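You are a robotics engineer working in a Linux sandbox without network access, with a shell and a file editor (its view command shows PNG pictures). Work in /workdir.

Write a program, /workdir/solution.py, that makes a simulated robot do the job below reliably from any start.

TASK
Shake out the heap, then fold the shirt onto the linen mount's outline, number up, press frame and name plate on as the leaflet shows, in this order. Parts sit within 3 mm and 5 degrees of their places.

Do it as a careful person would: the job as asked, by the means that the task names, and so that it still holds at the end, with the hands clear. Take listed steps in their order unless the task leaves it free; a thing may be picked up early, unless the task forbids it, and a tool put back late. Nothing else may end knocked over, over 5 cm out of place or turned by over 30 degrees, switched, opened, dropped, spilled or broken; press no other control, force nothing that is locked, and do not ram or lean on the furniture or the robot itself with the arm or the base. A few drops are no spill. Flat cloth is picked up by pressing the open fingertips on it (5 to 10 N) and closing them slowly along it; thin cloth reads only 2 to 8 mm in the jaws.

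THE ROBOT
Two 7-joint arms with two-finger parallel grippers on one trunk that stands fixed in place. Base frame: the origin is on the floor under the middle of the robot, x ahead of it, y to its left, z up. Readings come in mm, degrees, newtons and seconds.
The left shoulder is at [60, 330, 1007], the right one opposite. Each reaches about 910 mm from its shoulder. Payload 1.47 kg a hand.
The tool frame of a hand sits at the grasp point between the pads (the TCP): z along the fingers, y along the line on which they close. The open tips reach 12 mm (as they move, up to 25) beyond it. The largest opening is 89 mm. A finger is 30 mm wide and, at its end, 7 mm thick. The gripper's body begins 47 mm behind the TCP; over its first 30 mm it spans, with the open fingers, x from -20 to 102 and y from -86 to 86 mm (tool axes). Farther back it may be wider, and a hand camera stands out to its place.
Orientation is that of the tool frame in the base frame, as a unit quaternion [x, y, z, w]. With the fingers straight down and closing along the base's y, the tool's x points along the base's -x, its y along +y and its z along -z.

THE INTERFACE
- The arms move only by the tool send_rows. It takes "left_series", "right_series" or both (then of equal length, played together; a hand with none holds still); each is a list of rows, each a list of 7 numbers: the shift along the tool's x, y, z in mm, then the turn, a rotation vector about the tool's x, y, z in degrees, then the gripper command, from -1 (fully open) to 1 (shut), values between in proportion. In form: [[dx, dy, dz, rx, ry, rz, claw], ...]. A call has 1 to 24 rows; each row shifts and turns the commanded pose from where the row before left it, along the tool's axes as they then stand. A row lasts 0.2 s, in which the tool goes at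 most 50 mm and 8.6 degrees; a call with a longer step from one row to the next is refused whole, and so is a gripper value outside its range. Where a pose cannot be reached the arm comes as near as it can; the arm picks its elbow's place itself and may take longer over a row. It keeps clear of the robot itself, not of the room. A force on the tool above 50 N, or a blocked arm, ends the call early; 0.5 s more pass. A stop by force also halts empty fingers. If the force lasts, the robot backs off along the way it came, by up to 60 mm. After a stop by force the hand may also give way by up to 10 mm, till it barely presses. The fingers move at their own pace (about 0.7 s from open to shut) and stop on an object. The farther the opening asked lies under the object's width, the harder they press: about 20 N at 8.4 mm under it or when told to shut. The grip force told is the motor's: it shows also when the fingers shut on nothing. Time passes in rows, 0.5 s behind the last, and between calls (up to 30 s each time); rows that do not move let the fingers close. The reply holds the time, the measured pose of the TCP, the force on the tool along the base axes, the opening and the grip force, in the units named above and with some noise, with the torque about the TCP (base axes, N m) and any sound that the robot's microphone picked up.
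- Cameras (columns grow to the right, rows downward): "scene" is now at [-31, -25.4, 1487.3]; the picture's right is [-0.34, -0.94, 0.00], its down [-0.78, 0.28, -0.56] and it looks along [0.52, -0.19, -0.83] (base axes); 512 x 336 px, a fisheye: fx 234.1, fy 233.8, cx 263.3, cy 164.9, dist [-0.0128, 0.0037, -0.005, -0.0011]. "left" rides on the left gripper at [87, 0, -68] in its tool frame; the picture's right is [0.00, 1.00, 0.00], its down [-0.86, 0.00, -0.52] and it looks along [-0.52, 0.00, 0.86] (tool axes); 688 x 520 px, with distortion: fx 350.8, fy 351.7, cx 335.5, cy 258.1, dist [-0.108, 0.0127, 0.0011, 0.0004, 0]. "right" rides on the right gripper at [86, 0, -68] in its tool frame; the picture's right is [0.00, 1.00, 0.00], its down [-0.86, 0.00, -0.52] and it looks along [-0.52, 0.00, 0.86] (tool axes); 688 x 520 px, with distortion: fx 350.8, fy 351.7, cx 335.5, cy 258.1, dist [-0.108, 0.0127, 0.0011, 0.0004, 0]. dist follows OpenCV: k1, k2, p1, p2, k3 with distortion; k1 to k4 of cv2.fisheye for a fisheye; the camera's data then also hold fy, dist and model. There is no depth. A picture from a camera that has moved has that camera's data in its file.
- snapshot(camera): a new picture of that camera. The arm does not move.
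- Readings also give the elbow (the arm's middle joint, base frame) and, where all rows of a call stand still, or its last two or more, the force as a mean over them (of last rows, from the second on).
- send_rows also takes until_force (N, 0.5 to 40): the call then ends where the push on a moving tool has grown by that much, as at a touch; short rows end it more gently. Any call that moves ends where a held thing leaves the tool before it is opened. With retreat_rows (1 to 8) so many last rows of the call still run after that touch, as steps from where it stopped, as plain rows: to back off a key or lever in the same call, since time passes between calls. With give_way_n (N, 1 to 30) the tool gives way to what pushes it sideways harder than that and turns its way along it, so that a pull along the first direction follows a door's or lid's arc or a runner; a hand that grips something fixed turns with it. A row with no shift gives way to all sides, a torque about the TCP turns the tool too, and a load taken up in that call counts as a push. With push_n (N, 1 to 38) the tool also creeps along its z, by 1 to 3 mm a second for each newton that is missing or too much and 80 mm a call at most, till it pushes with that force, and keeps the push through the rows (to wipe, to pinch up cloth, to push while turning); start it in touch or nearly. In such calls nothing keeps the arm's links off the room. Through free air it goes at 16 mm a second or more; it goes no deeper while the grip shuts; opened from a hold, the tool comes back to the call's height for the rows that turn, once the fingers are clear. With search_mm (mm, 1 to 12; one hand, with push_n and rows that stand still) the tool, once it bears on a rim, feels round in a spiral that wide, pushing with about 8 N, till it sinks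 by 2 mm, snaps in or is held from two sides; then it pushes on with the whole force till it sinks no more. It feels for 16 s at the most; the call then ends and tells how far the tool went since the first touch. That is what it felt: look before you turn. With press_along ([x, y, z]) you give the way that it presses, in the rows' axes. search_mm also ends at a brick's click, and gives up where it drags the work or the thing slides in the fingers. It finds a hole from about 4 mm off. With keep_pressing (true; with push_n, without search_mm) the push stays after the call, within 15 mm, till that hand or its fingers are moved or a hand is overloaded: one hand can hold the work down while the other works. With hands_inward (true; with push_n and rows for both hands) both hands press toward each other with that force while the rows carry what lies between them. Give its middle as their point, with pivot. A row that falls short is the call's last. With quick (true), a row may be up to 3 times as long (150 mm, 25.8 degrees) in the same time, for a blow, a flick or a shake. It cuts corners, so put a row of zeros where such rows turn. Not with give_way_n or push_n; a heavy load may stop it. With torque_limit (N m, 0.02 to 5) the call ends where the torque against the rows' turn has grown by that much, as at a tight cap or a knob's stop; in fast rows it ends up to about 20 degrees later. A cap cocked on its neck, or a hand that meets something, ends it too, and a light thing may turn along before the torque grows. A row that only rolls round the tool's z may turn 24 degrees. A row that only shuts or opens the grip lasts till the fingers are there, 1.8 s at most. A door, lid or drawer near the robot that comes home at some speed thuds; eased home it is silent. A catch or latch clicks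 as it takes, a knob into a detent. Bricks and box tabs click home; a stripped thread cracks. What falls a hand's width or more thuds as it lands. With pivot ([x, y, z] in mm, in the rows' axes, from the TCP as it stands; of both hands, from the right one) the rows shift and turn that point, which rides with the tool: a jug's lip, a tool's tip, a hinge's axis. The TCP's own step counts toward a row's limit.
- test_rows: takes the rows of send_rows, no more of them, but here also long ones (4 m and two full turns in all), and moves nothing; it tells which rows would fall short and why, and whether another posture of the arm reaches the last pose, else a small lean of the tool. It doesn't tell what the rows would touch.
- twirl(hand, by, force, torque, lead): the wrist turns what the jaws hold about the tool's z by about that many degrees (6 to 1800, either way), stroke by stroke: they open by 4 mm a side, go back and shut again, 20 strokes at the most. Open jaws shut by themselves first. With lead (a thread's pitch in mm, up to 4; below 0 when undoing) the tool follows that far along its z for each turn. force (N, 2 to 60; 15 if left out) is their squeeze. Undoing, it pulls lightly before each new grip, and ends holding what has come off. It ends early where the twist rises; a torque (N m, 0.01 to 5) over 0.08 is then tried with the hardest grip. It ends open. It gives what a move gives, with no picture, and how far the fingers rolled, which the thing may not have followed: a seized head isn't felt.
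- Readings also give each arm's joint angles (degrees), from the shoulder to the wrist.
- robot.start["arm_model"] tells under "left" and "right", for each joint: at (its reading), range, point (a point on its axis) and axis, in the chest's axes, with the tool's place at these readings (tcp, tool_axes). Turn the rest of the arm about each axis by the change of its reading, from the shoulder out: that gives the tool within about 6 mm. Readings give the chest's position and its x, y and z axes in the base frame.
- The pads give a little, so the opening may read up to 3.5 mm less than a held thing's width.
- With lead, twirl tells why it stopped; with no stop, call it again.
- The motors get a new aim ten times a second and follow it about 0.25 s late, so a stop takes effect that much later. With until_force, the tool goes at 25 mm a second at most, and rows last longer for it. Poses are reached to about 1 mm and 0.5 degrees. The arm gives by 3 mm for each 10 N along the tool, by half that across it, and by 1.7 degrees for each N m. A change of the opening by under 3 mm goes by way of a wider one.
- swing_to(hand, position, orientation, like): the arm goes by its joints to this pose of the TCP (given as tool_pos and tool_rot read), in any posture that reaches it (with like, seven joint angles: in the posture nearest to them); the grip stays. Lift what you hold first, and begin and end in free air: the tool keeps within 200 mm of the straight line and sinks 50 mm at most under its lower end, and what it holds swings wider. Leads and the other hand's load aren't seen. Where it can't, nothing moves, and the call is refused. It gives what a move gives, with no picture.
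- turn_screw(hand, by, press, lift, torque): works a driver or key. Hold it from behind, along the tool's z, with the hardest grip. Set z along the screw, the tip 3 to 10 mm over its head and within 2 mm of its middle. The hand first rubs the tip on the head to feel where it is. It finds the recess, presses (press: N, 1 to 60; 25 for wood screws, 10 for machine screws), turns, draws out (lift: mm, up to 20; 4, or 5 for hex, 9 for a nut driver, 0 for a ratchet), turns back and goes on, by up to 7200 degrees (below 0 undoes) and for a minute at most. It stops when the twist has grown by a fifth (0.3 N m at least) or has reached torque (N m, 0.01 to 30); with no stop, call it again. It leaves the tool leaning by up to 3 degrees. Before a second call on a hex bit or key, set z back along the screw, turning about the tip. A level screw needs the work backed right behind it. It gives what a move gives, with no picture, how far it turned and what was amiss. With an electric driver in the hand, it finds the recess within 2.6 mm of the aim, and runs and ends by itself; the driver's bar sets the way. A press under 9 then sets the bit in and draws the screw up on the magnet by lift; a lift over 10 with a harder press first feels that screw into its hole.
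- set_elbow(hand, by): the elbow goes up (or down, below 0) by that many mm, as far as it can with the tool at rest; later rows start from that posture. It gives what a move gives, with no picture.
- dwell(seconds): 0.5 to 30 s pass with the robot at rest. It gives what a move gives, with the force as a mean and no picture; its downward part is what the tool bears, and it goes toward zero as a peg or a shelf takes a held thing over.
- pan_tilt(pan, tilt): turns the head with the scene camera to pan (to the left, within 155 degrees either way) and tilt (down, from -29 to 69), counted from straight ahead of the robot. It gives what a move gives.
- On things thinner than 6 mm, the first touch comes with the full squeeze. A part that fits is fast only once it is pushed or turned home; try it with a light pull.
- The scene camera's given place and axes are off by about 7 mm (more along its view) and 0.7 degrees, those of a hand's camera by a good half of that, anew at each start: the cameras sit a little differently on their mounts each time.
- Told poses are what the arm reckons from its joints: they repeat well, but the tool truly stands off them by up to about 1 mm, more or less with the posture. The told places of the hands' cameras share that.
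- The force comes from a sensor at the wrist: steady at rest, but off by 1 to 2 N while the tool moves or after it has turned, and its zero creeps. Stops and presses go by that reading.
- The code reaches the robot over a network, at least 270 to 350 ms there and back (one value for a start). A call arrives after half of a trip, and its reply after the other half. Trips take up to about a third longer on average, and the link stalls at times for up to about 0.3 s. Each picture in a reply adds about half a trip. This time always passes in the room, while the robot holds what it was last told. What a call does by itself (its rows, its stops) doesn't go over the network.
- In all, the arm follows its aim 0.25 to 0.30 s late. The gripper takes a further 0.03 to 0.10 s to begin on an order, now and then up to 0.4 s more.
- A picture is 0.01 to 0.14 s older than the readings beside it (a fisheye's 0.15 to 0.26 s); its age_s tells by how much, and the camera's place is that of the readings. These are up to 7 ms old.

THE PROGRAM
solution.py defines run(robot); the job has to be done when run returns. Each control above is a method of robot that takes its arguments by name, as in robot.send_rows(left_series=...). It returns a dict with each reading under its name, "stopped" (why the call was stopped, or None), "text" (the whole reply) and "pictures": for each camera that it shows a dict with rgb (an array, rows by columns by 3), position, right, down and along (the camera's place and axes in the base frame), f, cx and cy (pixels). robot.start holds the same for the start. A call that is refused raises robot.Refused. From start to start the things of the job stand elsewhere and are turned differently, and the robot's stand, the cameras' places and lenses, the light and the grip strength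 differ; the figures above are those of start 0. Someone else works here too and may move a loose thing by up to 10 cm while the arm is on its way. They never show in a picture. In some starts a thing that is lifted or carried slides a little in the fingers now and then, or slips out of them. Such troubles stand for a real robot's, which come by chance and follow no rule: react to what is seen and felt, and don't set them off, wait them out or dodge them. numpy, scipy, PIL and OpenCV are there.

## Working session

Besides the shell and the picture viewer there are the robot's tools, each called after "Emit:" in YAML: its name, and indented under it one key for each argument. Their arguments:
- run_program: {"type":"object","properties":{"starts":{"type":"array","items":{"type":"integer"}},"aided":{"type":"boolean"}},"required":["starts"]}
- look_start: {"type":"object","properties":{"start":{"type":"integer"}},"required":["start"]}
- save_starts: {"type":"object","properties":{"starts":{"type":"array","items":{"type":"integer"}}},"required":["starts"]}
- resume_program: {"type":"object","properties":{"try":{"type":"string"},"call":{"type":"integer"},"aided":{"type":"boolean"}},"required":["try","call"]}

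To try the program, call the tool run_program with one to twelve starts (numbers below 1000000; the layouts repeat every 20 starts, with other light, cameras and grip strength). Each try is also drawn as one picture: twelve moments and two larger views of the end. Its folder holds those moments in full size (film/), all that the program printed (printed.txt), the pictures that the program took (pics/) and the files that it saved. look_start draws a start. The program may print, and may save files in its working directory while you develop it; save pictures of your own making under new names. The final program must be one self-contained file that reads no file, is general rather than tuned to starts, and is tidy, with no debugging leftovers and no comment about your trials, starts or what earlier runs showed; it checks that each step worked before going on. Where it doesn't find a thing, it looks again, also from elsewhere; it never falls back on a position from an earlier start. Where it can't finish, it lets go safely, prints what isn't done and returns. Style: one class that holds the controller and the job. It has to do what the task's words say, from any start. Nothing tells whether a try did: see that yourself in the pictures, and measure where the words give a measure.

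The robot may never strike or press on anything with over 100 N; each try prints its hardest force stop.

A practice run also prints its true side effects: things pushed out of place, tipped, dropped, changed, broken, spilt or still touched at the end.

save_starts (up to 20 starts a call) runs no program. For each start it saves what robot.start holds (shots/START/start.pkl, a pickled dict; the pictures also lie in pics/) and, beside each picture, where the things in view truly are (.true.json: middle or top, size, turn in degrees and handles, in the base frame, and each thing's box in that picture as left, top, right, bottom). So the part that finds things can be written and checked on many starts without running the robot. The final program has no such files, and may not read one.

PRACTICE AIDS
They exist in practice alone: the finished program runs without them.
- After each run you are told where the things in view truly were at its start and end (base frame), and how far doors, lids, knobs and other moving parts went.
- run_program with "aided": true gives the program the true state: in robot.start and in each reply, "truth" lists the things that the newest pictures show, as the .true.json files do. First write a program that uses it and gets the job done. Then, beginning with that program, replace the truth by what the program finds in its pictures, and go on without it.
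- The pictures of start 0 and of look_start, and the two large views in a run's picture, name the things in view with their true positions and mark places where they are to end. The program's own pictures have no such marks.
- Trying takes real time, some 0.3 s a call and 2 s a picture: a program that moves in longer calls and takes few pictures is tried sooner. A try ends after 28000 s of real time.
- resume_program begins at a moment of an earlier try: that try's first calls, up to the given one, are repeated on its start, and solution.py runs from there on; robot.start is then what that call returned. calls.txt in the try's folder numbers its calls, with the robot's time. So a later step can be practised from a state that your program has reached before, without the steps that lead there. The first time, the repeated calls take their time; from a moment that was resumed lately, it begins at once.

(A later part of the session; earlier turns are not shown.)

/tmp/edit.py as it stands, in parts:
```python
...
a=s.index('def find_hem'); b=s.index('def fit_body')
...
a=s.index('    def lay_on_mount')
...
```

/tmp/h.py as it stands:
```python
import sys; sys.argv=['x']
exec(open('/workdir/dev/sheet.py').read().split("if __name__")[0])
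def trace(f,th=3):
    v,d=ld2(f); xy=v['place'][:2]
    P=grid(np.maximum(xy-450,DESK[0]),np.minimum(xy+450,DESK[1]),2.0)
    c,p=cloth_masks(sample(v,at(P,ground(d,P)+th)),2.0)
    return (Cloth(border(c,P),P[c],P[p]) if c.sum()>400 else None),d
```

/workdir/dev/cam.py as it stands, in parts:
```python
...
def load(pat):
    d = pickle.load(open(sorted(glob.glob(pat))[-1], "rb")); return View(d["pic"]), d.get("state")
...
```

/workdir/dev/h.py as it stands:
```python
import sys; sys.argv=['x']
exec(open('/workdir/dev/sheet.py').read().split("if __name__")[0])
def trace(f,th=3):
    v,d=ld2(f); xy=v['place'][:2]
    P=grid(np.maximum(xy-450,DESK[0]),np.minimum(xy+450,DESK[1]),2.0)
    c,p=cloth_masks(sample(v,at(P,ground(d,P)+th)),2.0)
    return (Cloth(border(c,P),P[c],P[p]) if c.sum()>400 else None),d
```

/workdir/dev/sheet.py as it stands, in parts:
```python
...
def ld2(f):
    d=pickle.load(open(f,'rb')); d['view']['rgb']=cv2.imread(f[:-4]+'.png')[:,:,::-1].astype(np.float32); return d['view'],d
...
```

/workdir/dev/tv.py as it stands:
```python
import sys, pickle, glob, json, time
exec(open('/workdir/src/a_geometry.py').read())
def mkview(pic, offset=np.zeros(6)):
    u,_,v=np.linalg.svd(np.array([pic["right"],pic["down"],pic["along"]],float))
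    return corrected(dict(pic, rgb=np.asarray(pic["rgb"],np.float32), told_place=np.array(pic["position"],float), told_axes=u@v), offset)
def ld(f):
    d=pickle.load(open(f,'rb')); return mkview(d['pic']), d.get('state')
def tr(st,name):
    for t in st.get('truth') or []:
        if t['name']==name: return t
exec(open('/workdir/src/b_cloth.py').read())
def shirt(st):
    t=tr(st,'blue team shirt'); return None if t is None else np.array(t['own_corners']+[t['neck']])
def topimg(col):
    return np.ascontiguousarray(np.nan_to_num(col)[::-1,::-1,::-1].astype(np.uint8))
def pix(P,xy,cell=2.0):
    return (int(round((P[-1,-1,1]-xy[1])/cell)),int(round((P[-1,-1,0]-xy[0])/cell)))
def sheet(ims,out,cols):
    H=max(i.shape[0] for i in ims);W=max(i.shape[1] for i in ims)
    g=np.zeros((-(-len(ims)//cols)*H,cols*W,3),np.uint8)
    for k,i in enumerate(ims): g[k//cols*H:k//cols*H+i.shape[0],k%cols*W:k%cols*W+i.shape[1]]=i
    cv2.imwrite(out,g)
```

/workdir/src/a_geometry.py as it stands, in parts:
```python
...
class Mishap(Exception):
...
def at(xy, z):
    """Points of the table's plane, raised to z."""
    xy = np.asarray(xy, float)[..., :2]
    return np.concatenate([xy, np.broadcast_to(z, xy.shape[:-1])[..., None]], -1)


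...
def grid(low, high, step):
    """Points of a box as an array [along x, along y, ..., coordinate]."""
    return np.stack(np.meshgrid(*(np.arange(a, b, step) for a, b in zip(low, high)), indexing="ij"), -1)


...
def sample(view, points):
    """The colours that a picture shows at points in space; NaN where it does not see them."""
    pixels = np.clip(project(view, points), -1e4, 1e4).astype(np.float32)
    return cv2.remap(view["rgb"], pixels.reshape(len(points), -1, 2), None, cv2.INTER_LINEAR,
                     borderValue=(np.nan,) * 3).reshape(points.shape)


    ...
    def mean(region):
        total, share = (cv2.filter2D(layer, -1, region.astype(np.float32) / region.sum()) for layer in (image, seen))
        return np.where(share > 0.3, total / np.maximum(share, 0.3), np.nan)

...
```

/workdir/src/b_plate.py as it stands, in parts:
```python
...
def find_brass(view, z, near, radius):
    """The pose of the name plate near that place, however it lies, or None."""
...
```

```bash
cd /workdir && cat dev/sheet.py | head -50 && cat > /tmp/cal.py <<'E'
import glob,pickle,re,numpy as np
exec(open('/workdir/dev/h.py').read())
rows=[]
for d in sorted(glob.glob('/workdir/runs/01[3-8]_start*')):
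    fs=sorted(glob.glob(d+'/p*_calibrate_*.pkl'))
    if not fs: continue
    log=open(d+'/log.txt').read()
    cal=re.findall(r'< calibrate = (\[.*?\])',log)
    T={}
    for f in fs:
        for t in pickle.load(open(f,'rb'))['truth'] or []: T[t['name']]=t
    if len(cal)<2 or 'glazed box frame' not in T: continue
    m=np.array(eval(cal[0])); fr=np.array(eval(cal[1]))
    later=sorted(glob.glob(d+'/p*.pkl'))[-1]; off=pickle.load(open(later,'rb'))['offset']
    s=f"{d[-12:]} mount {np.round(m[:2]-T['linen mount']['centre'][:2],1)} frame {np.round(fr[:2]-T['glazed box frame']['centre'][:2],1)} offL {np.round(off['left'],1)} offR {np.round(off['right'],1)}"
    print(s)
E
python3 /tmp/cal.py
```

```text
"""usage: sheet.py out cols cell files(pkl)...  hand pictures as top views, scene pictures as they are"""
import sys, pickle, numpy as np, cv2
exec(open('/workdir/dev/tv.py').read())
def ld2(f):
    d=pickle.load(open(f,'rb')); d['view']['rgb']=cv2.imread(f[:-4]+'.png')[:,:,::-1].astype(np.float32); return d['view'],d
def ground(d,xy):
    return 740+np.where(beyond(d['frame'],FRAME.size,xy)<0,83,18*(beyond(d['mount'],PAD.size,xy)<0)+9*(beyond(d['mount'],MOUNT.size,xy)<0))
def tile(f,cell,half=(300,330),marks=True):
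    v,d=ld2(f)
    if f[-5]=='s' or d['frame'] is None:
        im=cv2.imread(f[:-4]+'.png'); 
        if f[-5]=='s': im=im[:300,90:420]
        im=cv2.resize(im,(int(2*half[1]/cell),int(2*half[0]/cell)),interpolation=cv2.INTER_CUBIC)
    else:
        c=np.array([468 if half[0]>=290 else v['place'][0],v['place'][1]]); P=grid(c-half,c+half,cell)
        im=topimg(sample(v,at(P,(ground(d,P) if beyond(d['mount'],PAD.size,c)<0 else 740)+3)))
        s=shirt(d)
        if s is not None and marks:
            for k,p in enumerate(s): cv2.putText(im,'hhssn'[k],tuple(np.add(pix(P,p,cell),(-3,3))),0,0.38,(0,255,255))
    p=f.split('/'); cv2.putText(im,p[-2].split('start')[-1]+' '+p[-1][1:-6],(2,12),0,0.42,(255,255,255),1,cv2.LINE_AA)
    return im
if __name__=='__main__':
    import os
    half=tuple(map(int,os.environ.get('HALF','300,330').split(',')))
    sheet([tile(f,float(sys.argv[3]),half,not os.environ.get('NOMARK')) for f in sys.argv[4:]],sys.argv[1],int(sys.argv[2]))
s/013_start0 mount [0.3 1.5] frame [1.5 0.1] offL [-0.6 -1.1  4.9  0.3 -0.4 -0.1] offR [-3.3 -2.6 -8.8 -0.4  0.2  0. ]
s/013_start1 mount [ 1.1 -0.5] frame [-0.6 -1.2] offL [ 3.   4.1 -4.8  0.   0.1  0. ] offR [-3.4 -1.4 -4.1 -0.   0.1  0. ]
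/013_start11 mount [-0.5  0.8] frame [ 0.4 -0.2] offL [-3.1 -0.  -3.3 -0.1  0.1  0. ] offR [ 2.6  1.4  5.8  0.3 -0.5 -0.1]
/013_start13 mount [-0.2 -0.1] frame [-2.1  0.7] offL [-0.7 -2.  -6.4 -0.1  0.   0. ] offR [ 0.5 -2.3  2.2  0.  -0.2 -0. ]
/013_start16 mount [-0.5 -0.1] frame [-1.8  0.4] offL [-2.3  3.6 -0.6  0.1  0.1  0. ] offR [-4.5 -0.1 -6.9 -0.  -0.1 -0. ]
/013_start19 mount [1.1 0.6] frame [ 0.1 -0.2] offL [ -0.8  -0.6 -11.7   0.1  -0.2  -0.1] offR [ 1.7  1.8 -5.7  0.1  0.1  0. ]
s/013_start2 mount [0.4 0.2] frame [-1.8 -0.1] offL [  6.1   0.8 -11.3  -0.1  -0.4  -0.1] offR [-0.4  0.2  0.7 -0.2  0.  -0. ]
/013_start36 mount [-0.2 -0.6] frame [-1.3 -0.5] offL [ 0.9  1.4 -2.7  0.  -0.2 -0.1] offR [ 4.3  1.4 -0.8  0.3 -0.1 -0. ]
s/013_start5 mount [1.8 0.9] frame [ 0.8 -0.8] offL [  2.7  -0.7 -10.1   0.2  -0.3  -0.1] offR [-0.8 -0.5 -6.9  0.1 -0.1 -0. ]
s/013_start6 mount [-0.5  0.5] frame [-0.5  1.4] offL [ 2.6 -1.8  0.9 -0.  -0.3 -0.1] offR [-1.9 -0.2  6.   0.  -0.  -0. ]
s/013_start7 mount [ 0.4 -0.6] frame [-1.3  1. ] offL [ 2.7  0.7 -3.3  0.  -0.2 -0. ] offR [-0.9  1.7 -6.9  0.2 -0.1 -0. ]
s/013_start9 mount [0.4 1.4] frame [0.8 0.2] offL [-4.6 -1.2 -5.3 -0.3 -0.1 -0. ] offR [-1.8 -3.1 -0.4 -0.2 -0.1 -0. ]
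/014_start40 mount [1.  0.6] frame [ 0.  -2.1] offL [ 1.6 -0.1 -9.6 -0.  -0.1 -0. ] offR [-3.2  0.7  1.4 -0.1  0.2  0. ]
/014_start41 mount [-0.8 -0.1] frame [-1.5  0.6] offL [ 1.4  0.9 -3.3  0.  -0.2 -0. ] offR [ 0.4  0.8  2.4  0.1 -0.1 -0. ]
/014_start42 mount [1.2 0.2] frame [-1.3 -0.9] offL [ 0.8  1.8 -8.7  0.1 -0.1 -0. ] offR [ 1.9 -0.1 -3.4 -0.2 -0.1 -0. ]
/014_start45 mount [0.4 1.2] frame [1.3 1.8] offL [-4.1  0.9 -2.4  0.2  0.1  0. ] offR [ 0.1  2.3 -1.4  0.3 -0.1 -0. ]
/014_start46 mount [-0.6  0.5] frame [ 0.6 -1.3] offL [ 2.3 -0.8 -8.4  0.3 -0.1 -0. ] offR [ 0.7  2.3  1.7  0.  -0.3 -0.1]
/014_start47 mount [0.3 0.1] frame [-0.2  1.5] offL [ 4.4 -0.2 -7.6  0.3 -0.4 -0.1] offR [-2.4 -4.1 -1.6  0.1 -0.4 -0.1]
/014_start48 mount [-0.2  0.4] frame [1.1 0.3] offL [-2.3  2.  -8.2  0.2  0.   0. ] offR [-1.5 -0.2 -6.6  0.2 -0.3 -0.1]
/014_start49 mount [ 0.5 -0.3] frame [-0.4 -0.5] offL [-0.7 -1.1 -2.5 -0.3 -0.  -0. ] offR [-1.8 -0.8 -2.   0.2 -0.2 -0. ]
/014_start51 mount [-0.1  0.7] frame [ 0.6 -1.5] offL [-1.7  3.3 -2.7  0.1  0.2  0.1] offR [ 0.4  0.4  4.6  0.1 -0.1 -0. ]
/014_start53 mount [0.4 1.2] frame [-0.8  0. ] offL [ 0.3  0.  -7.9  0.  -0.3 -0.1] offR [-2.7  1.7 -3.6 -0.1 -0.1 -0. ]
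/014_start56 mount [-0.8 -0.2] frame [-1.9 -0.2] offL [-1.2  1.2  3.9 -0.  -0.1 -0. ] offR [ 0.3  1.4  1.7  0.1 -0.1 -0. ]
/014_start59 mount [-0.1 -0.2] frame [-0.6  0.7] offL [-5.  -1.  -5.1 -0.2  0.1  0. ] offR [ 0.7 -2.4  6.9  0.3  0.1  0. ]
/015_start60 mount [0.5 0.9] frame [-0.6 -0.4] offL [ 3.6 -0.5 -2.   0.3 -0.3 -0.1] offR [-1.4  2.6 10.2  0.1 -0.3 -0.1]
/015_start61 mount [-1.2  1.2] frame [0.3 1. ] offL [-0.3  3.3  0.7  0.4 -0.3 -0.1] offR [ 0.6 -1.2  1.6 -0.2 -0.1 -0. ]
/015_start62 mount [-0.2  0.9] frame [2.1 0.8] offL [-3.5  3.  -3.5  0.2  0.1  0. ] offR [-2.4 -0.2  0.4 -0.  -0.3 -0.1]
/015_start63 mount [0.1 0.3] frame [0.2 1.3] offL [ 0.1 -0.6 -5.1 -0.1 -0.  -0. ] offR [ 0.8 -0.6  1.1  0.1 -0.1 -0. ]
/015_start64 mount [-0.3 -0.2] frame [-1.5  0.1] offL [ 1.7  2.4  0.1 -0.  -0.1 -0. ] offR [-2.5 -0.  -2.1  0.2  0.1  0. ]
/015_start65 mount [-0.9  0.9] frame [-0.4  1.3] offL [ 1.1  2.7 -4.9  0.2 -0.1 -0. ] offR [-2.9 -1.8 10.2 -0.1  0.   0. ]
/015_start66 mount [-0.2  0.6] frame [ 2.2 -1.8] offL [-0.8  2.6  1.   0.3  0.2  0.1] offR [-3.6 -1.5 -3.7  0.2 -0.1 -0. ]
/015_start67 mount [-0.3  1.4] frame [1. 0.] offL [-0.5  4.3 -7.7  0.3 -0.2 -0. ] offR [-1.7  3.   1.4  0.1 -0.  -0. ]
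/015_start68 mount [0.3 1.1] frame [ 0.6 -1. ] offL [-2.   0.1 -1.8 -0.1  0.  -0. ] offR [-1.1  2.9 -5.4  0.1 -0.3 -0.1]
/015_start69 mount [-0.5 -0.4] frame [0.3 1.5] offL [ 1.7 -1.9 -2.1 -0.  -0.3 -0.1] offR [ 1.8 -0.5 -4.4 -0.3 -0.2 -0. ]
/015_start70 mount [0.4 0.7] frame [-1.2 -0.5] offL [ 2.5  6.2 -8.6  0.3 -0.1 -0. ] offR [ 0.1 -1.4 -0.5  0.  -0.1 -0. ]
/015_start71 mount [-0.4  1.4] frame [1.4 1. ] offL [-2.4 -2.1  4.2  0.   0.2  0. ] offR [-1.   4.7  0.9  0.3 -0.4 -0.1]
/016_start72 mount [-0.9  0.4] frame [-0.5  0.7] offL [ 0.8  1.1 -4.7  0.2  0.2  0. ] offR [-2.5  2.1 -1.5 -0.  -0.2 -0. ]
/016_start73 mount [-0.8  0. ] frame [-3.9  1.3] offL [-3.6 -1.2 -5.8 -0.   0.2  0. ] offR [-0.8  1.2  4.2 -0.1 -0.2 -0. ]
/016_start74 mount [1.2 0.7] frame [-0.6  0.7] offL [-0.9  4.5 -3.3  0.2 -0.  -0. ] offR [ 0.4 -0.7 -7.   0.1 -0.1 -0. ]
/016_start75 mount [0.  0.7] frame [ 1.4 -0.4] offL [-2.6  2.3 -4.3 -0.1 -0.1 -0. ] offR [ 0.2 -2.2 -6.   0.1  0.  -0. ]
/016_start76 mount [-0.5  0.2] frame [1.6 2.9] offL [ 3.   2.6  8.   0.3 -0.1 -0. ] offR [-1.2 -0.6  0.7  0.3 -0.1 -0. ]
/016_start77 mount [0.3 1.3] frame [-0.7  0.5] offL [-1.  -1.5 -1.7 -0.3 -0.3 -0.1] offR [-3.7 -3.4  5.4 -0.  -0.1 -0. ]
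/016_start78 mount [-0.4  1.1] frame [-0.1  2.1] offL [-0.7  4.4 -0.1  0.4 -0.4 -0.1] offR [ 0.8  2.6  0.4  0.2 -0.2 -0.1]
/016_start79 mount [-0.9 -0.2] frame [-1.5  0.1] offL [-4.6 -0.6 -2.7 -0.3 -0.1 -0. ] offR [ 2.2  2.4 -0.9  0.2 -0.2 -0.1]
/016_start80 mount [ 0.  -0.3] frame [-1.6  0.6] offL [-1.3 -1.4  3.9 -0.  -0.3 -0.1] offR [ 1.8  2.5  1.4 -0.1 -0.3 -0.1]
/016_start81 mount [0.3 1.2] frame [ 0.7 -0.9] offL [-0.1 -1.3  0.   0.5 -0.2 -0.1] offR [ 3.7  0.4 -1.6  0.2  0.  -0. ]
/016_start82 mount [1.5 0.6] frame [-0.8 -2.8] offL [-1.4  2.7 -0.2  0.1  0.1  0. ] offR [ 1.   1.3 -1.6 -0.   0.   0. ]
/016_start83 mount [ 1.3 -0.7] frame [-0.5 -1. ] offL [ 2.1 -1.4  3.1  0.  -0.2 -0. ] offR [-3.4  2.5 -1.4  0.   0.   0. ]
/017_start84 mount [-1.   1.4] frame [1.2 1. ] offL [  1.6   1.4 -12.   -0.   -0.3  -0.1] offR [-1.9  1.9 -4.2  0.  -0.2 -0. ]
/017_start85 mount [0.8 0.8] frame [ 0.3 -1.3] offL [-2.8  0.5 -1.6  0.  -0.  -0. ] offR [ -3.5  -1.7 -12.1   0.1   0.    0. ]
/017_start86 mount [-0.2 -0.3] frame [-1.6 -2.8] offL [ 0.1 -1.5 -3.9 -0.  -0.1 -0. ] offR [ 1.8 -4.5  0.  -0.2 -0.  -0. ]
/017_start87 mount [0.3 0.9] frame [1.9 1. ] offL [ 0.7  1.8  1.4  0.  -0.1 -0. ] offR [-3.  -0.5  7.   0.4  0.1  0. ]
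/017_start88 mount [0.9 1.1] frame [0.2 0.4] offL [ 1.4 -0.   3.3  0.2 -0.1 -0. ] offR [-2.7  1.7 -2.7  0.2 -0.2 -0.1]
/017_start89 mount [0.8 0.7] frame [-1.4 -0.8] offL [-2.6  1.   0.5  0.1  0.2  0.1] offR [-0.2  2.6 -3.4  0.2 -0.6 -0.2]
/017_start90 mount [-1.2  0.3] frame [-0.4  1. ] offL [-3.9 -1.5 -3.4  0.1  0.3  0.1] offR [ 2.8  0.2 -2.3  0.2 -0.3 -0.1]
/017_start91 mount [1.4 0.1] frame [-1.4 -0.6] offL [-1.6 -3.9  1.1  0.2 -0.2 -0.1] offR [ 2.4  0.9 -3.1  0.2 -0.2 -0.1]
/017_start92 mount [-0.1 -1.4] frame [-1.5 -0.4] offL [-0.6  0.5 -3.7  0.1  0.2  0.1] offR [-0.9  2.3 -5.9  0.2  0.1  0. ]
/017_start93 mount [-0.2  1.3] frame [-1.7 -0.9] offL [ 0.5  2.2 -6.6 -0.1  0.   0. ] offR [ 1.3  0.5 10.5  0.2 -0.3 -0.1]
/017_start94 mount [1.1 0.1] frame [-1.9  1.1] offL [-4.4  1.5 -5.6  0.  -0.  -0. ] offR [-0.5  2.7  5.   0.  -0.1 -0. ]
/017_start95 mount [1.2 0.9] frame [ 1.  -0.8] offL [ 0.   2.  -1.9  0.3  0.   0. ] offR [-1.4 -3.5  6.6 -0.1 -0.1 -0. ]
018_start100 mount [0.7 1.2] frame [-1.8 -0.7] offL [-1.6  1.2  2.4 -0.1 -0.  -0. ] offR [-0.3 -1.2 -2.6 -0.  -0.1 -0. ]
018_start101 mount [ 0.5 -0.4] frame [-1.3 -0.3] offL [-0.5  1.2 -4.7  0.1  0.1  0. ] offR [1.8 2.3 4.2 0.2 0.1 0. ]
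018_start102 mount [0.  1.7] frame [-0.2 -0.2] offL [ 1.8  0.5 -7.1  0.  -0.1 -0. ] offR [ 0.5  0.5 -3.6 -0.1 -0.3 -0.1]
018_start103 mount [0.9 0. ] frame [ 0.1 -1.7] offL [-0.6 -3.2 -2.5  0.  -0.4 -0.1] offR [ 0.1 -2.9  4.1  0.1  0.1  0. ]
018_start105 mount [-1.4  0.3] frame [-0.2  0.7] offL [ 0.5  4.4 -6.7  0.1  0.   0. ] offR [ 0.5 -1.  -2.  -0.2 -0.  -0. ]
018_start106 mount [-0.1  0.6] frame [-1.3  0.7] offL [ 1.2  1.6 -5.4  0.3 -0.6 -0.1] offR [ 3.5 -2.6 -6.4 -0.2 -0.3 -0.1]
018_start107 mount [1.  1.5] frame [ 0.4 -0.4] offL [ 0.   1.7  0.5  0.1 -0.2 -0. ] offR [ 1.5  1.8 -3.5  0.1 -0.5 -0.1]
018_start113 mount [0.8 0.6] frame [ 2.  -1.5] offL [ 0.  -0.8 -7.3 -0.3 -0.1 -0. ] offR [ 4.  -1.8  4.2  0.  -0.4 -0.1]
/018_start96 mount [0.4 0. ] frame [-2.  -2.3] offL [ 0.4 -0.7 -3.7 -0.2  0.3  0.1] offR [-1.6 -2.3 -5.3 -0.1  0.2  0.1]
/018_start97 mount [-0.7  0.4] frame [ 2.  -0.5] offL [-3.2  1.4  2.1  0.1 -0.2 -0. ] offR [-3.1  0.6 -2.   0.3  0.   0. ]
/018_start98 mount [-1.  -0.6] frame [0.8 1.7] offL [-0.7  2.9  1.9  0.2 -0.1 -0. ] offR [-0.4  1.  -3.   0.5 -0.  -0. ]
/018_start99 mount [1.1 0.6] frame [0.8 0.1] offL [-1.7 -3.1 -6.1  0.3 -0.2 -0. ] offR [ 1.9  0.7  0.8  0.  -0.2 -0. ]
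```

```bash
cd /workdir && cat > /tmp/sp.py <<'E'
import glob,pickle,re,numpy as np
exec(open('/workdir/dev/h.py').read())
for d in sorted(glob.glob('/workdir/runs/01[3-8]_start*')):
    out=[]
    for f in sorted(glob.glob(d+'/p*_see_plate_*.pkl')):
        v,dd=ld2(f)
        t=[t for t in dd['truth'] or [] if t['name']=='name plate']
        if not t: continue
        t=t[0]
        if abs(t['tilt'])>3: continue
        top=t['foot_top_z'][1]
        p=find_brass(v,top-1,t['centre'],20)
        if p is None: out.append('none'); continue
        out.append(f"{f[-5]}{'S' if t['centre'][2]>830 else 'b'}{np.round(p[:2]-t['centre'][:2],1)}")
    if out: print(d[-12:],*out)
E
python3 /tmp/sp.py
```

```text
Traceback (most recent call last):
  File "/tmp/sp.py", line 12, in <module>
    p=find_brass(v,top-1,t['centre'],20)
      ^^^^^^^^^^
NameError: name 'find_brass' is not defined. Did you mean: 'find_band'?
```

```bash
cd /workdir && cat dev/tv.py | head -20; sed -i "s#^exec(open('/workdir/dev/h.py').read())#exec(open('/workdir/dev/h.py').read()); exec(open('/workdir/src/b_plate.py').read())#" /tmp/sp.py && python3 /tmp/sp.py
```

```text
import sys, pickle, glob, json, time
exec(open('/workdir/src/a_geometry.py').read())
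def mkview(pic, offset=np.zeros(6)):
    u,_,v=np.linalg.svd(np.array([pic["right"],pic["down"],pic["along"]],float))
    return corrected(dict(pic, rgb=np.asarray(pic["rgb"],np.float32), told_place=np.array(pic["position"],float), told_axes=u@v), offset)
def ld(f):
    d=pickle.load(open(f,'rb')); return mkview(d['pic']), d.get('state')
def tr(st,name):
    for t in st.get('truth') or []:
        if t['name']==name: return t
exec(open('/workdir/src/b_cloth.py').read())
def shirt(st):
    t=tr(st,'blue team shirt'); return None if t is None else np.array(t['own_corners']+[t['neck']])
def topimg(col):
    return np.ascontiguousarray(np.nan_to_num(col)[::-1,::-1,::-1].astype(np.uint8))
def pix(P,xy,cell=2.0):
    return (int(round((P[-1,-1,1]-xy[1])/cell)),int(round((P[-1,-1,0]-xy[0])/cell)))
def sheet(ims,out,cols):
    H=max(i.shape[0] for i in ims);W=max(i.shape[1] for i in ims)
    g=np.zeros((-(-len(ims)//cols)*H,cols*W,3),np.uint8)
s/013_start0 rb[ 2.9 -1. ] lb[-1.3  2.5] none lS[-2.5  2.6]
s/013_start1 rb[-1.5 -0.8] lb[ 1. -0.] none lS[1.2 0.3]
/013_start11 rb[-0.  -2.2] lb[-1.2  2.6] none lS[-0.6  2.2]
/013_start13 rb[-1.3 -0.2] rS[-0.7  0.5]
/013_start19 rb[-1.6 -1.4] rS[-1.2 -0.7] rS[-1.7 -0.3]
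s/013_start2 rb[-1.7 -2.2] lb[-0.9  1.3]
/013_start36 lb[-0.   1.9] none lS[0.3 1.9]
s/013_start5 rb[-0.2 -2. ] rS[ 1.  -1.5]
s/013_start6 rb[-0.5 -1.2] rS[ 1.2 -0.7] rS[ 1.  -0.1]
s/013_start7 rb[-2.3  0.4]
s/013_start9 rb[-1.7 -1.7] lb[0.8 2.6] none lS[1.  2.2]
/014_start40 rb[ 0.7 -3.5] rS[-0.2 -2.5] rS[ 0.3 -2.3] rS[ 0.3 -3.3] lb[0.8 1.7] none lS[1.3 1.7]
/014_start41 rb[-0.5  0.7] rS[-0.5 -0.5] rS[-0.5 -0.3]
/014_start42 rb[-0.4 -1.8] rS[-1.5 -1.3] rS[-0.5 -1.5]
/014_start56 lb[-0.7  0.8] lS[-0.8  0.3] lS[-0.5  1.1]
/014_start59 rb[ 0.  -0.8]
/017_start84 rb[2.4 0.4] rS[1.  0.3]
/017_start86 rb[-0.2 -0.6] rS[0.2 0.5]
/017_start88 rb[-0.9 -2. ] rb[-1.8 -0.7] rS[-1.7 -1.3]
/017_start89 rb[-1.1 -0.9] rS[ 1.6 -2.3]
/017_start90 rb[ 0.1 -0.5] rS[ 1.  -0.2]
/017_start91 rb[-3.  -2.2] rb[-2.5 -1.2] rS[-2.2 -1.8]
/017_start92 rb[-3.   1.7] rS[-3.1  1.5]
/017_start94 rb[-0.9 -0.4] rS[-2.  -0.8]
/017_start95 rb[-0.4 -1. ] rS[-0.7  0.8]
018_start100 rb[-2.5 -1.8] rS[-0.3 -1.2]
018_start101 rb[-2.6  0.3] rS[-4.3  0. ] rS[-4.3  0.2] rb[-5.  -0.2] rb[-3.7  1.4] rb[-3.6  0.5]
018_start102 rb[ 1.6 -1.1] rb[ 2.7 -1.5] rb[ 3.9 -1.2] rS[ 4.2 -0.8]
018_start103 rb[ 0.5 -1.5] rS[ 0.7 -0.7]
018_start105 rb[-0.3 -1.7] rS[ 0.2 -1.9]
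018_start107 rb[ 0.3 -1.9] rS[ 0.8 -1.2]
018_start113 rb[ 0.7 -2.1] rS[ 0.5 -0.7]
/018_start96 lb[1.7 0.9] lS[2.2 0.8]
/018_start97 rb[1.3 1.2] rS[0.2 1.8]
/018_start98 rb[-0.8  1.9]
/018_start99 rb[ 1.5 -1.7] rS[ 1.5 -0.5]
```

```bash
cd /workdir && python3 -c "
import cv2,numpy as np
fs=['runs/018_start101/p247_see_plate_r.png','runs/018_start101/p255_aim_plate_r.png','runs/018_start101/p018_calibrate_r.png','runs/018_start101/p353_see_plate_r.png']
ims=[cv2.imread(f) for f in fs]
cv2.imwrite('/tmp/a.png',np.vstack([np.hstack(ims[:2]),np.hstack(ims[2:])]))"
```

```text
(no output)
```

View /tmp/a.png

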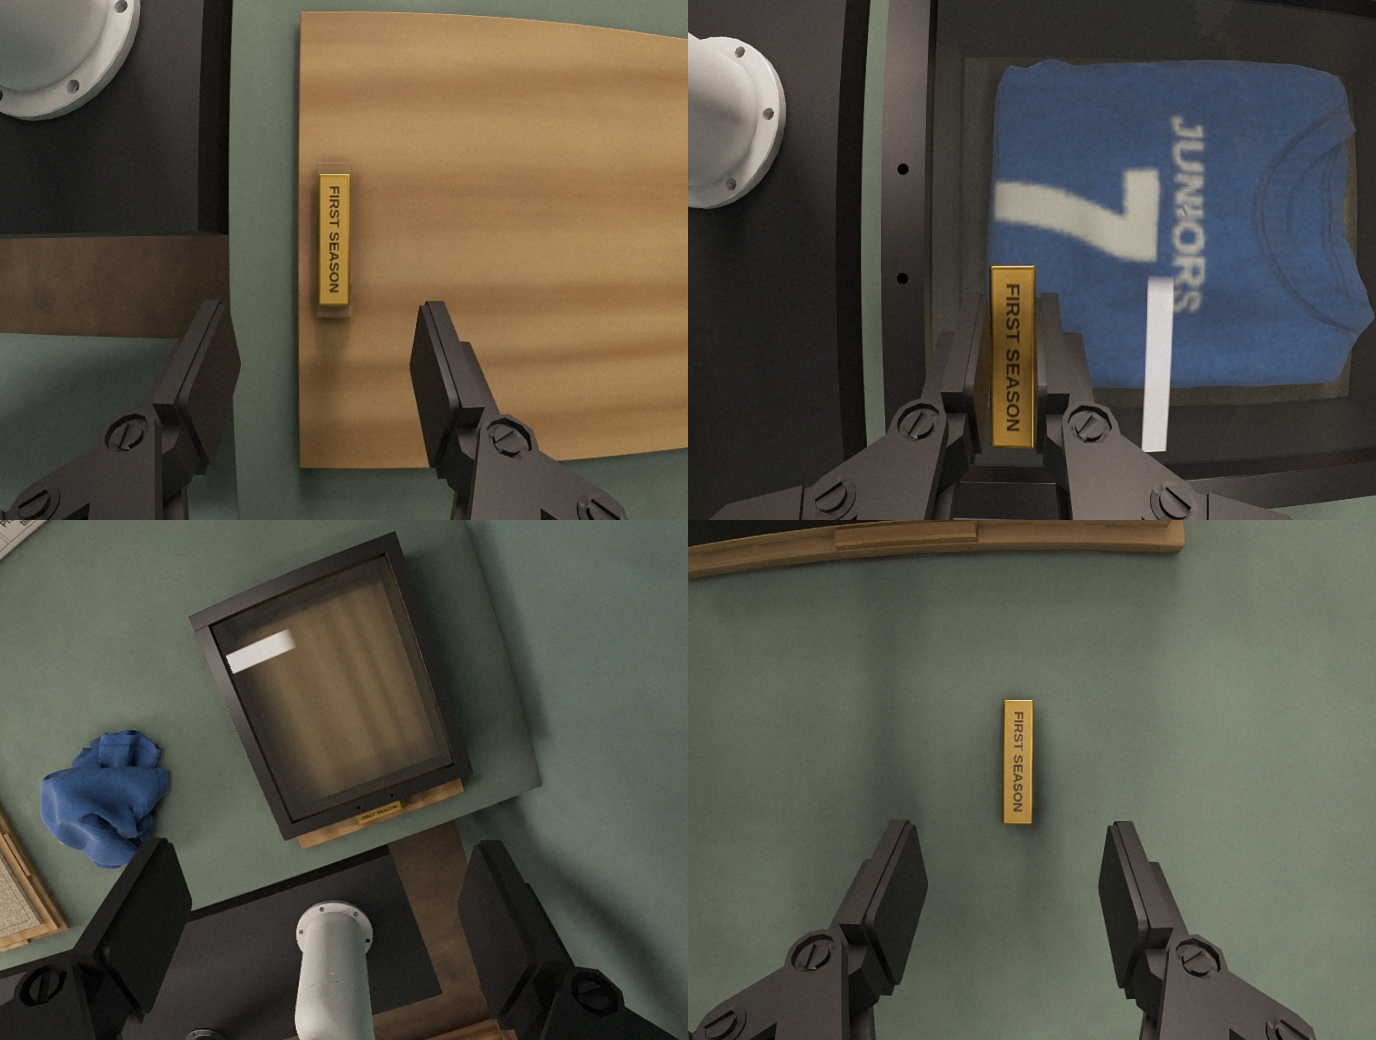

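```bash
cd /workdir && ls shots | head -30 | tr '\n' ' '; python3 - <<'E'
import pickle,glob,numpy as np
from scipy.spatial.transform import Rotation as R
for f in sorted(glob.glob('shots/*/start.pkl'))[:20]:
    s=pickle.load(open(f,'rb'))
    o=[]
    for h in ('left','right'):
        A=R.from_quat(s[h+'_tool_rot']).as_matrix(); p=s['pictures'][h]
        o+= [np.round((np.array(p['position'])-s[h+'_tool_pos'])@A,1), np.round(np.array(p['right'])@A,3), np.round(np.array(p['along'])@A,3), p['f'],p['cx']]
    print(f,*o)
E
```

```text
0 1 10 11 12 13 14 15 16 17 18 19 2 3 4 5 6 7 8 9 shots/0/start.pkl [ 86.6   0.7 -69. ] [-0.001  1.     0.001] [-0.516 -0.001  0.856] 350.8 335.5 [ 85.5  -0.5 -68. ] [-0.001  1.    -0.   ] [-0.518  0.     0.856] 350.8 335.5
shots/1/start.pkl [ 85.9  -0.7 -68.7] [0.001 1.    0.002] [-0.518 -0.002  0.855] 350.8 335.5 [ 87.3  -0.7 -68.3] [0.001 1.    0.002] [-0.519 -0.001  0.855] 350.8 335.5
shots/10/start.pkl [ 86.   -0.5 -69. ] [-0.002  1.    -0.002] [-0.517  0.001  0.856] 350.8 335.5 [ 87.6  -0.8 -68.2] [-0.     1.    -0.001] [-0.517  0.001  0.856] 350.8 335.5
shots/11/start.pkl [ 86.4   0.9 -68.9] [-0.002  1.     0.001] [-0.516 -0.002  0.856] 350.8 335.5 [ 85.6  -0.1 -68.2] [-0.     1.     0.001] [-0.518 -0.001  0.856] 350.8 335.5
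shots/12/start.pkl [ 86.5   0.8 -69.3] [0.    1.    0.001] [-0.518 -0.001  0.855] 350.8 335.5 [ 85.8  -0.9 -68.6] [0.    1.    0.001] [-0.518 -0.001  0.855] 350.8 335.5
shots/13/start.pkl [ 86.6  -0.6 -69.1] [-0.     1.    -0.001] [-0.517  0.001  0.856] 350.8 335.5 [ 87.9   0.2 -68.1] [0.001 1.    0.   ] [-0.516  0.     0.856] 350.8 335.5
shots/14/start.pkl [ 87.5   0.  -68.7] [0.003 1.    0.001] [-0.518  0.     0.856] 350.8 335.5 [ 85.9   1.1 -68.2] [0.002 1.    0.002] [-0.518 -0.001  0.856] 350.8 335.5
shots/15/start.pkl [ 86.5   0.8 -69. ] [-0.     1.     0.001] [-0.517 -0.001  0.856] 350.8 335.5 [ 85.2  -0.7 -68. ] [-0.     1.    -0.001] [-0.517  0.     0.856] 350.8 335.5
shots/16/start.pkl [ 86.8  -0.8 -68.9] [-0.002  1.    -0.   ] [-0.517 -0.001  0.856] 350.8 335.5 [ 87.8   0.5 -68.2] [-0.002  1.     0.   ] [-0.517 -0.001  0.856] 350.8 335.5
shots/17/start.pkl [ 87.2  -0.5 -68.9] [0. 1. 0.] [-0.516  0.     0.856] 350.8 335.5 [ 87.1   1.2 -68.2] [-0.  1.  0.] [-0.517 -0.     0.856] 350.8 335.5
shots/18/start.pkl [ 86.9   0.8 -69.1] [-0.     1.     0.001] [-0.517 -0.001  0.856] 350.8 335.5 [ 85.2  -0.2 -68.2] [-0.001  1.     0.001] [-0.517 -0.001  0.856] 350.8 335.5
shots/19/start.pkl [ 86.2  -0.  -68.6] [ 0.     1.    -0.001] [-0.518  0.001  0.855] 350.8 335.5 [ 87.3  -0.7 -68. ] [ 0.001  1.    -0.002] [-0.518  0.002  0.855] 350.8 335.5
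shots/2/start.pkl [ 85.9  -0.3 -68.9] [-0.     1.     0.001] [-0.519 -0.001  0.855] 350.8 335.5 [ 87.7  -0.4 -68.5] [0.001 1.    0.001] [-0.517 -0.     0.856] 350.8 335.5
shots/3/start.pkl [ 87.3   0.2 -68.8] [-0.001  1.    -0.002] [-0.518  0.001  0.855] 350.8 335.5 [ 85.6   0.9 -68.4] [-0.001  1.    -0.001] [-0.519  0.     0.855] 350.8 335.5
shots/4/start.pkl [ 85.9   0.3 -68.7] [0.002 1.    0.002] [-0.516 -0.     0.857] 350.8 335.5 [ 86.1  -0.9 -68.2] [0.001 1.    0.002] [-0.517 -0.001  0.856] 350.8 335.5
shots/5/start.pkl [ 86.1  -0.  -68.5] [ 0.  1. -0.] [-0.519  0.     0.855] 350.8 335.5 [ 86.9  -0.9 -68. ] [0. 1. 0.] [-0.519 -0.     0.855] 350.8 335.5
shots/6/start.pkl [ 87.4  -0.4 -68.8] [ 0.001  1.    -0.001] [-0.517  0.001  0.856] 350.8 335.5 [ 86.7   1.2 -67.9] [0.002 1.    0.001] [-0.517  0.001  0.856] 350.8 335.5
shots/7/start.pkl [ 86.6  -1.1 -69.5] [-0.  1. -0.] [-0.518 -0.     0.856] 350.8 335.5 [ 88.    0.3 -68.4] [-0.     1.    -0.001] [-0.517  0.001  0.856] 350.8 335.5
shots/8/start.pkl [ 87.2  -0.3 -68.9] [-0.  1.  0.] [-0.518 -0.     0.855] 350.8 335.5 [ 86.4   1.2 -67.9] [0.    1.    0.001] [-0.518 -0.     0.855] 350.8 335.5
shots/9/start.pkl [ 86.1   0.7 -68.7] [-0.001  1.    -0.001] [-0.517  0.001  0.856] 350.8 335.5 [ 86.2  -0.8 -68.2] [ 0.  1. -0.] [-0.519  0.     0.855] 350.8 335.5
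```

```bash
cd /workdir && cat > /tmp/fk.py <<'E'
import glob,pickle,re,numpy as np
exec(open('/workdir/dev/h.py').read()); exec(open('/workdir/src/b_plate.py').read())
TIPS_AWAY=103.0
def finger_ray(views):
    q = grid((16, -70), (34, 70.1), 0.25)
    rays = at(q[..., ::-1], TIPS_AWAY)
    shades = [np.log(sample(view, view["place"] + rays @ view["axes"]).sum(-1) + 30) for view in views]
    edges = np.min([ndimage.gaussian_gradient_magnitude(shade, 2) for shade in shades], 0)
    edges = np.sqrt(edges); edges-=edges.mean()
    shifts = np.arange(-80, 81)
    match = np.array([(edges * np.roll(edges[:, ::-1], shift, 1)).sum() for shift in shifts])/(edges**2).sum()
    return np.array([shifts[np.argmax(match)] / 8, 25.0, TIPS_AWAY]), match, edges
if __name__=='__main__':
  ims=[];E=[]
  for d in sorted(glob.glob('/workdir/runs/01[3-8]_start*')):
    for h in 'lr':
        fs=sorted(glob.glob(d+f'/p*_calibrate_{h}.pkl'))[-3:]
        sp=sorted(glob.glob(d+f'/p*_see_plate_{h}.pkl'))
        if len(fs)<3: continue
        ray,match,edges=finger_ray([ld2(f)[0] for f in fs])
        k=match.argmax(); second=np.max(np.where(np.abs(np.arange(len(match))-k)>14,match,0))
        off=pickle.load(open(sorted(glob.glob(d+'/p*.pkl'))[-1],'rb'))['offset']['left' if h=='l' else 'right']
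        lat=(off[:3]+ray@Rotation.from_rotvec(off[3:],degrees=True).as_matrix())[0]
        errs=[]
        for f in sp:
            v,dd=ld2(f)
            t=[t for t in dd['truth'] or [] if t['name']=='name plate']
            if not t or abs(t[0]['tilt'])>3: continue
            t=t[0]; p=find_brass(v,t['foot_top_z'][1]-1,t['centre'],20)
            if p is not None: errs.append(round(float(at(p[:2]-t['centre'][:2],0)@v['axes'][0]),1))
        if errs: E+= [(lat,e) for e in errs]
        if errs or match.max()<0.7: print(d[-12:],h,f"skew {ray[0]:.1f} match {match.max():.2f} second {second:.2f} resid {lat:.1f}",errs)
        if len(ims)<24 and h=='r': ims.append(cv2.cvtColor(np.clip(edges*900+60,0,255).astype(np.uint8),cv2.COLOR_GRAY2BGR))
  E=np.array(E); print(np.corrcoef(E.T)[0,1], E[:,1].std(), (E[:,1]-E[:,0]).mean(), (E[:,1]-E[:,0]).std(), np.polyfit(E[:,0],E[:,1],1))
  sheet(ims,'/tmp/a.png',2)
E
python3 /tmp/fk.py
```

```text
s/013_start0 l skew 1.6 match 0.49 second 0.35 resid 1.6 [1.1, 2.5]
s/013_start0 r skew 4.9 match 0.75 second 0.25 resid 1.3 [2.9]
s/013_start1 l skew -3.5 match 0.44 second 0.21 resid -0.6 [-1.0, -1.2]
s/013_start1 r skew 3.5 match 0.86 second 0.21 resid -0.2 [-1.5]
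/013_start11 l skew 1.5 match 0.42 second 0.35 resid -1.9 [1.1, 0.5]
/013_start11 r skew -4.5 match 0.80 second 0.21 resid -1.1 [0.2]
/013_start13 l skew -0.9 match 0.39 second 0.24 resid -1.6 []
/013_start13 r skew -0.5 match 0.77 second 0.26 resid 0.3 [-1.3, -0.7]
/013_start16 l skew 2.8 match 0.69 second 0.24 resid 0.2 []
/013_start16 r skew 4.1 match 0.68 second 0.20 resid -0.2 []
/013_start19 l skew -1.4 match 0.50 second 0.26 resid -1.7 []
/013_start19 r skew -2.6 match 0.65 second 0.21 resid -1.0 [-1.4, -1.2, -1.7]
s/013_start2 l skew -5.9 match 0.37 second 0.22 resid 0.9 [0.8]
s/013_start2 r skew 1.0 match 0.85 second 0.24 resid 0.6 [-1.6]
/013_start36 l skew -0.4 match 0.54 second 0.33 resid 0.9 [0.2, -0.4]
/013_start36 r skew -4.4 match 0.56 second 0.35 resid 0.1 []
s/013_start5 l skew -3.2 match 0.64 second 0.17 resid -0.1 []
s/013_start5 r skew 1.0 match 0.81 second 0.27 resid 0.4 [-0.5, 1.0]
s/013_start6 l skew -3.4 match 0.41 second 0.30 resid -0.2 []
s/013_start6 r skew 2.2 match 0.80 second 0.22 resid 0.4 [-0.4, 1.2, 1.0]
s/013_start7 l skew -3.0 match 0.62 second 0.30 resid -0.0 []
s/013_start7 r skew -0.5 match 0.88 second 0.21 resid -1.3 [-2.3]
s/013_start9 l skew 4.1 match 0.42 second 0.38 resid -0.3 [-0.6, -1.0]
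s/013_start9 r skew -0.4 match 0.81 second 0.24 resid -2.1 [-1.9]
/014_start40 l skew -1.9 match 0.52 second 0.17 resid -0.1 [-0.7, -1.3]
/014_start40 r skew 3.5 match 0.73 second 0.23 resid 0.0 [0.9, -0.2, 0.3, 0.3]
/014_start41 l skew -1.6 match 0.40 second 0.31 resid 0.1 []
/014_start41 r skew -0.9 match 0.83 second 0.19 resid -0.3 [-0.5, -0.5, -0.5]
/014_start42 r skew -2.0 match 0.84 second 0.21 resid 0.1 [-0.3, -1.5, -0.5]
/014_start45 l skew 4.2 match 0.42 second 0.23 resid 0.1 []
/014_start45 r skew -2.5 match 0.69 second 0.24 resid -2.2 []
/014_start47 l skew -5.0 match 0.47 second 0.16 resid 0.1 []
/014_start49 l skew 1.0 match 0.41 second 0.35 resid 0.3 []
/014_start51 l skew 1.2 match 0.53 second 0.25 resid -0.9 []
/014_start53 l skew -1.6 match 0.44 second 0.17 resid -0.8 []
/014_start53 r skew 3.0 match 0.70 second 0.20 resid 0.6 []
/014_start56 l skew 1.8 match 0.46 second 0.30 resid 0.8 [0.7, 0.8, 0.5]
/014_start56 r skew -0.9 match 0.60 second 0.29 resid -0.4 []
/014_start59 l skew 4.8 match 0.51 second 0.27 resid -0.4 []
/014_start59 r skew -0.6 match 0.70 second 0.29 resid 0.0 [0.1]
/015_start60 l skew -4.5 match 0.27 second 0.26 resid -0.4 []
/015_start61 l skew 0.1 match 0.36 second 0.29 resid 0.2 []
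/015_start62 l skew 4.6 match 0.58 second 0.19 resid 1.1 []
/015_start62 r skew 2.1 match 0.67 second 0.20 resid 0.3 []
/015_start63 l skew -1.6 match 0.58 second 0.21 resid -1.5 []
/015_start64 l skew -3.0 match 0.37 second 0.26 resid -1.1 []
/015_start65 l skew -1.8 match 0.43 second 0.14 resid -0.4 []
/015_start66 l skew 0.9 match 0.67 second 0.31 resid -0.3 []
/015_start67 l skew 2.6 match 0.40 second 0.13 resid 2.4 []
/015_start68 l skew 1.4 match 0.44 second 0.34 resid -0.6 []
/015_start69 l skew -3.1 match 0.53 second 0.19 resid -1.0 []
/015_start70 l skew -1.4 match 0.48 second 0.26 resid 1.3 []
/016_start72 l skew -0.5 match 0.32 second 0.27 resid -0.1 []
/016_start73 l skew 3.4 match 0.45 second 0.24 resid -0.6 []
/016_start74 l skew -2.1 match 0.39 second 0.16 resid -3.1 []
/016_start75 l skew 1.6 match 0.39 second 0.30 resid -0.8 []
/016_start76 r skew 1.5 match 0.66 second 0.27 resid 0.5 []
/016_start77 l skew 0.9 match 0.55 second 0.19 resid 0.3 []
/016_start78 l skew -2.0 match 0.37 second 0.27 resid -2.0 []
/016_start78 r skew -2.9 match 0.68 second 0.20 resid -1.7 []
/016_start79 l skew 3.5 match 0.59 second 0.21 resid -0.9 []
/016_start80 l skew 0.4 match 0.49 second 0.24 resid -0.4 []
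/016_start81 l skew -0.4 match 0.43 second 0.21 resid -0.1 []
/016_start81 r skew -5.8 match 0.57 second 0.25 resid -2.1 []
/016_start82 l skew -0.1 match 0.47 second 0.30 resid -1.6 []
/016_start83 l skew -2.4 match 0.58 second 0.20 resid 0.1 []
/017_start84 l skew -3.4 match 0.31 second 0.19 resid -1.2 []
/017_start84 r skew 2.6 match 0.83 second 0.19 resid 1.0 [2.4, 1.0]
/017_start85 l skew 3.4 match 0.54 second 0.25 resid 0.6 []
/017_start86 l skew 0.2 match 0.70 second 0.30 resid 0.5 []
/017_start86 r skew -0.4 match 0.76 second 0.25 resid 1.4 [-0.2, 0.2]
/017_start87 l skew -2.4 match 0.58 second 0.29 resid -1.5 []
/017_start88 l skew -2.0 match 0.58 second 0.27 resid -0.4 []
/017_start88 r skew 1.5 match 0.79 second 0.18 resid -0.8 [-0.8, -1.8, -1.7]
/017_start89 l skew 1.8 match 0.46 second 0.32 resid -1.2 []
/017_start89 r skew -0.8 match 0.84 second 0.17 resid 0.1 [-1.2, 1.6]
/017_start90 l skew 2.8 match 0.44 second 0.39 resid -1.7 []
/017_start90 r skew -2.9 match 0.81 second 0.21 resid 0.5 [0.1, 1.0]
/017_start91 r skew -3.8 match 0.78 second 0.15 resid -1.0 [-2.7, -2.5, -2.2]
/017_start92 l skew 0.8 match 0.32 second 0.29 resid -0.2 []
/017_start92 r skew -0.6 match 0.71 second 0.23 resid -1.7 [-2.9, -3.1]
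/017_start93 l skew -1.1 match 0.45 second 0.28 resid -0.6 []
/017_start94 l skew 3.4 match 0.52 second 0.22 resid -1.0 []
/017_start94 r skew 0.5 match 0.92 second 0.17 resid 0.1 [-0.9, -2.0]
/017_start95 l skew -1.5 match 0.58 second 0.16 resid -1.5 []
/017_start95 r skew 0.6 match 0.84 second 0.24 resid -0.6 [-0.4, -0.7]
018_start100 l skew -1.4 match 0.33 second 0.13 resid -3.0 []
018_start100 r skew -2.0 match 0.79 second 0.22 resid -2.0 [-2.4, -0.3]
018_start101 l skew 0.2 match 0.53 second 0.25 resid -0.5 []
018_start101 r skew -4.6 match 0.59 second 0.25 resid -3.0 [-2.6, -4.3, -4.2, -5.0, -3.7, -3.6]
018_start102 l skew -1.1 match 0.52 second 0.20 resid 0.9 []
018_start102 r skew 0.9 match 0.59 second 0.24 resid 1.9 [1.6, 2.7, 3.9, 4.2]
018_start103 l skew 0.0 match 0.50 second 0.25 resid -0.0 []
018_start103 r skew 0.0 match 0.85 second 0.22 resid -0.0 [0.4, 0.7]
018_start105 l skew -0.9 match 0.57 second 0.12 resid -0.4 []
018_start105 r skew -1.8 match 0.76 second 0.29 resid -1.1 [-0.6, 0.2]
018_start106 l skew -0.8 match 0.65 second 0.24 resid 1.4 []
018_start107 l skew -0.9 match 0.67 second 0.29 resid -0.5 []
018_start107 r skew -2.6 match 0.76 second 0.22 resid -0.2 [0.4, 0.8]
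018_start113 l skew 0.4 match 0.50 second 0.16 resid 0.5 []
018_start113 r skew -5.1 match 0.69 second 0.26 resid -0.5 [0.6, 0.6]
/018_start96 l skew -1.1 match 0.64 second 0.26 resid -1.2 [-1.5, -2.2]
/018_start96 r skew 1.5 match 0.48 second 0.38 resid -0.5 []
/018_start97 l skew 0.8 match 0.39 second 0.33 resid -2.1 []
/018_start97 r skew 3.4 match 0.76 second 0.19 resid 0.2 [1.3, 0.2]
/018_start98 l skew 0.0 match 0.34 second 0.32 resid -0.5 []
/018_start98 r skew -1.0 match 0.76 second 0.17 resid -1.4 [-0.7]
/018_start99 l skew 0.6 match 0.50 second 0.25 resid -0.8 []
/018_start99 r skew -2.2 match 0.62 second 0.24 resid -0.1 [1.6, 1.5]
0.7744301549641928 1.7061964051185625 -0.10332128584171721 1.0873593933443104 [ 1.11003965 -0.0709194 ]
```

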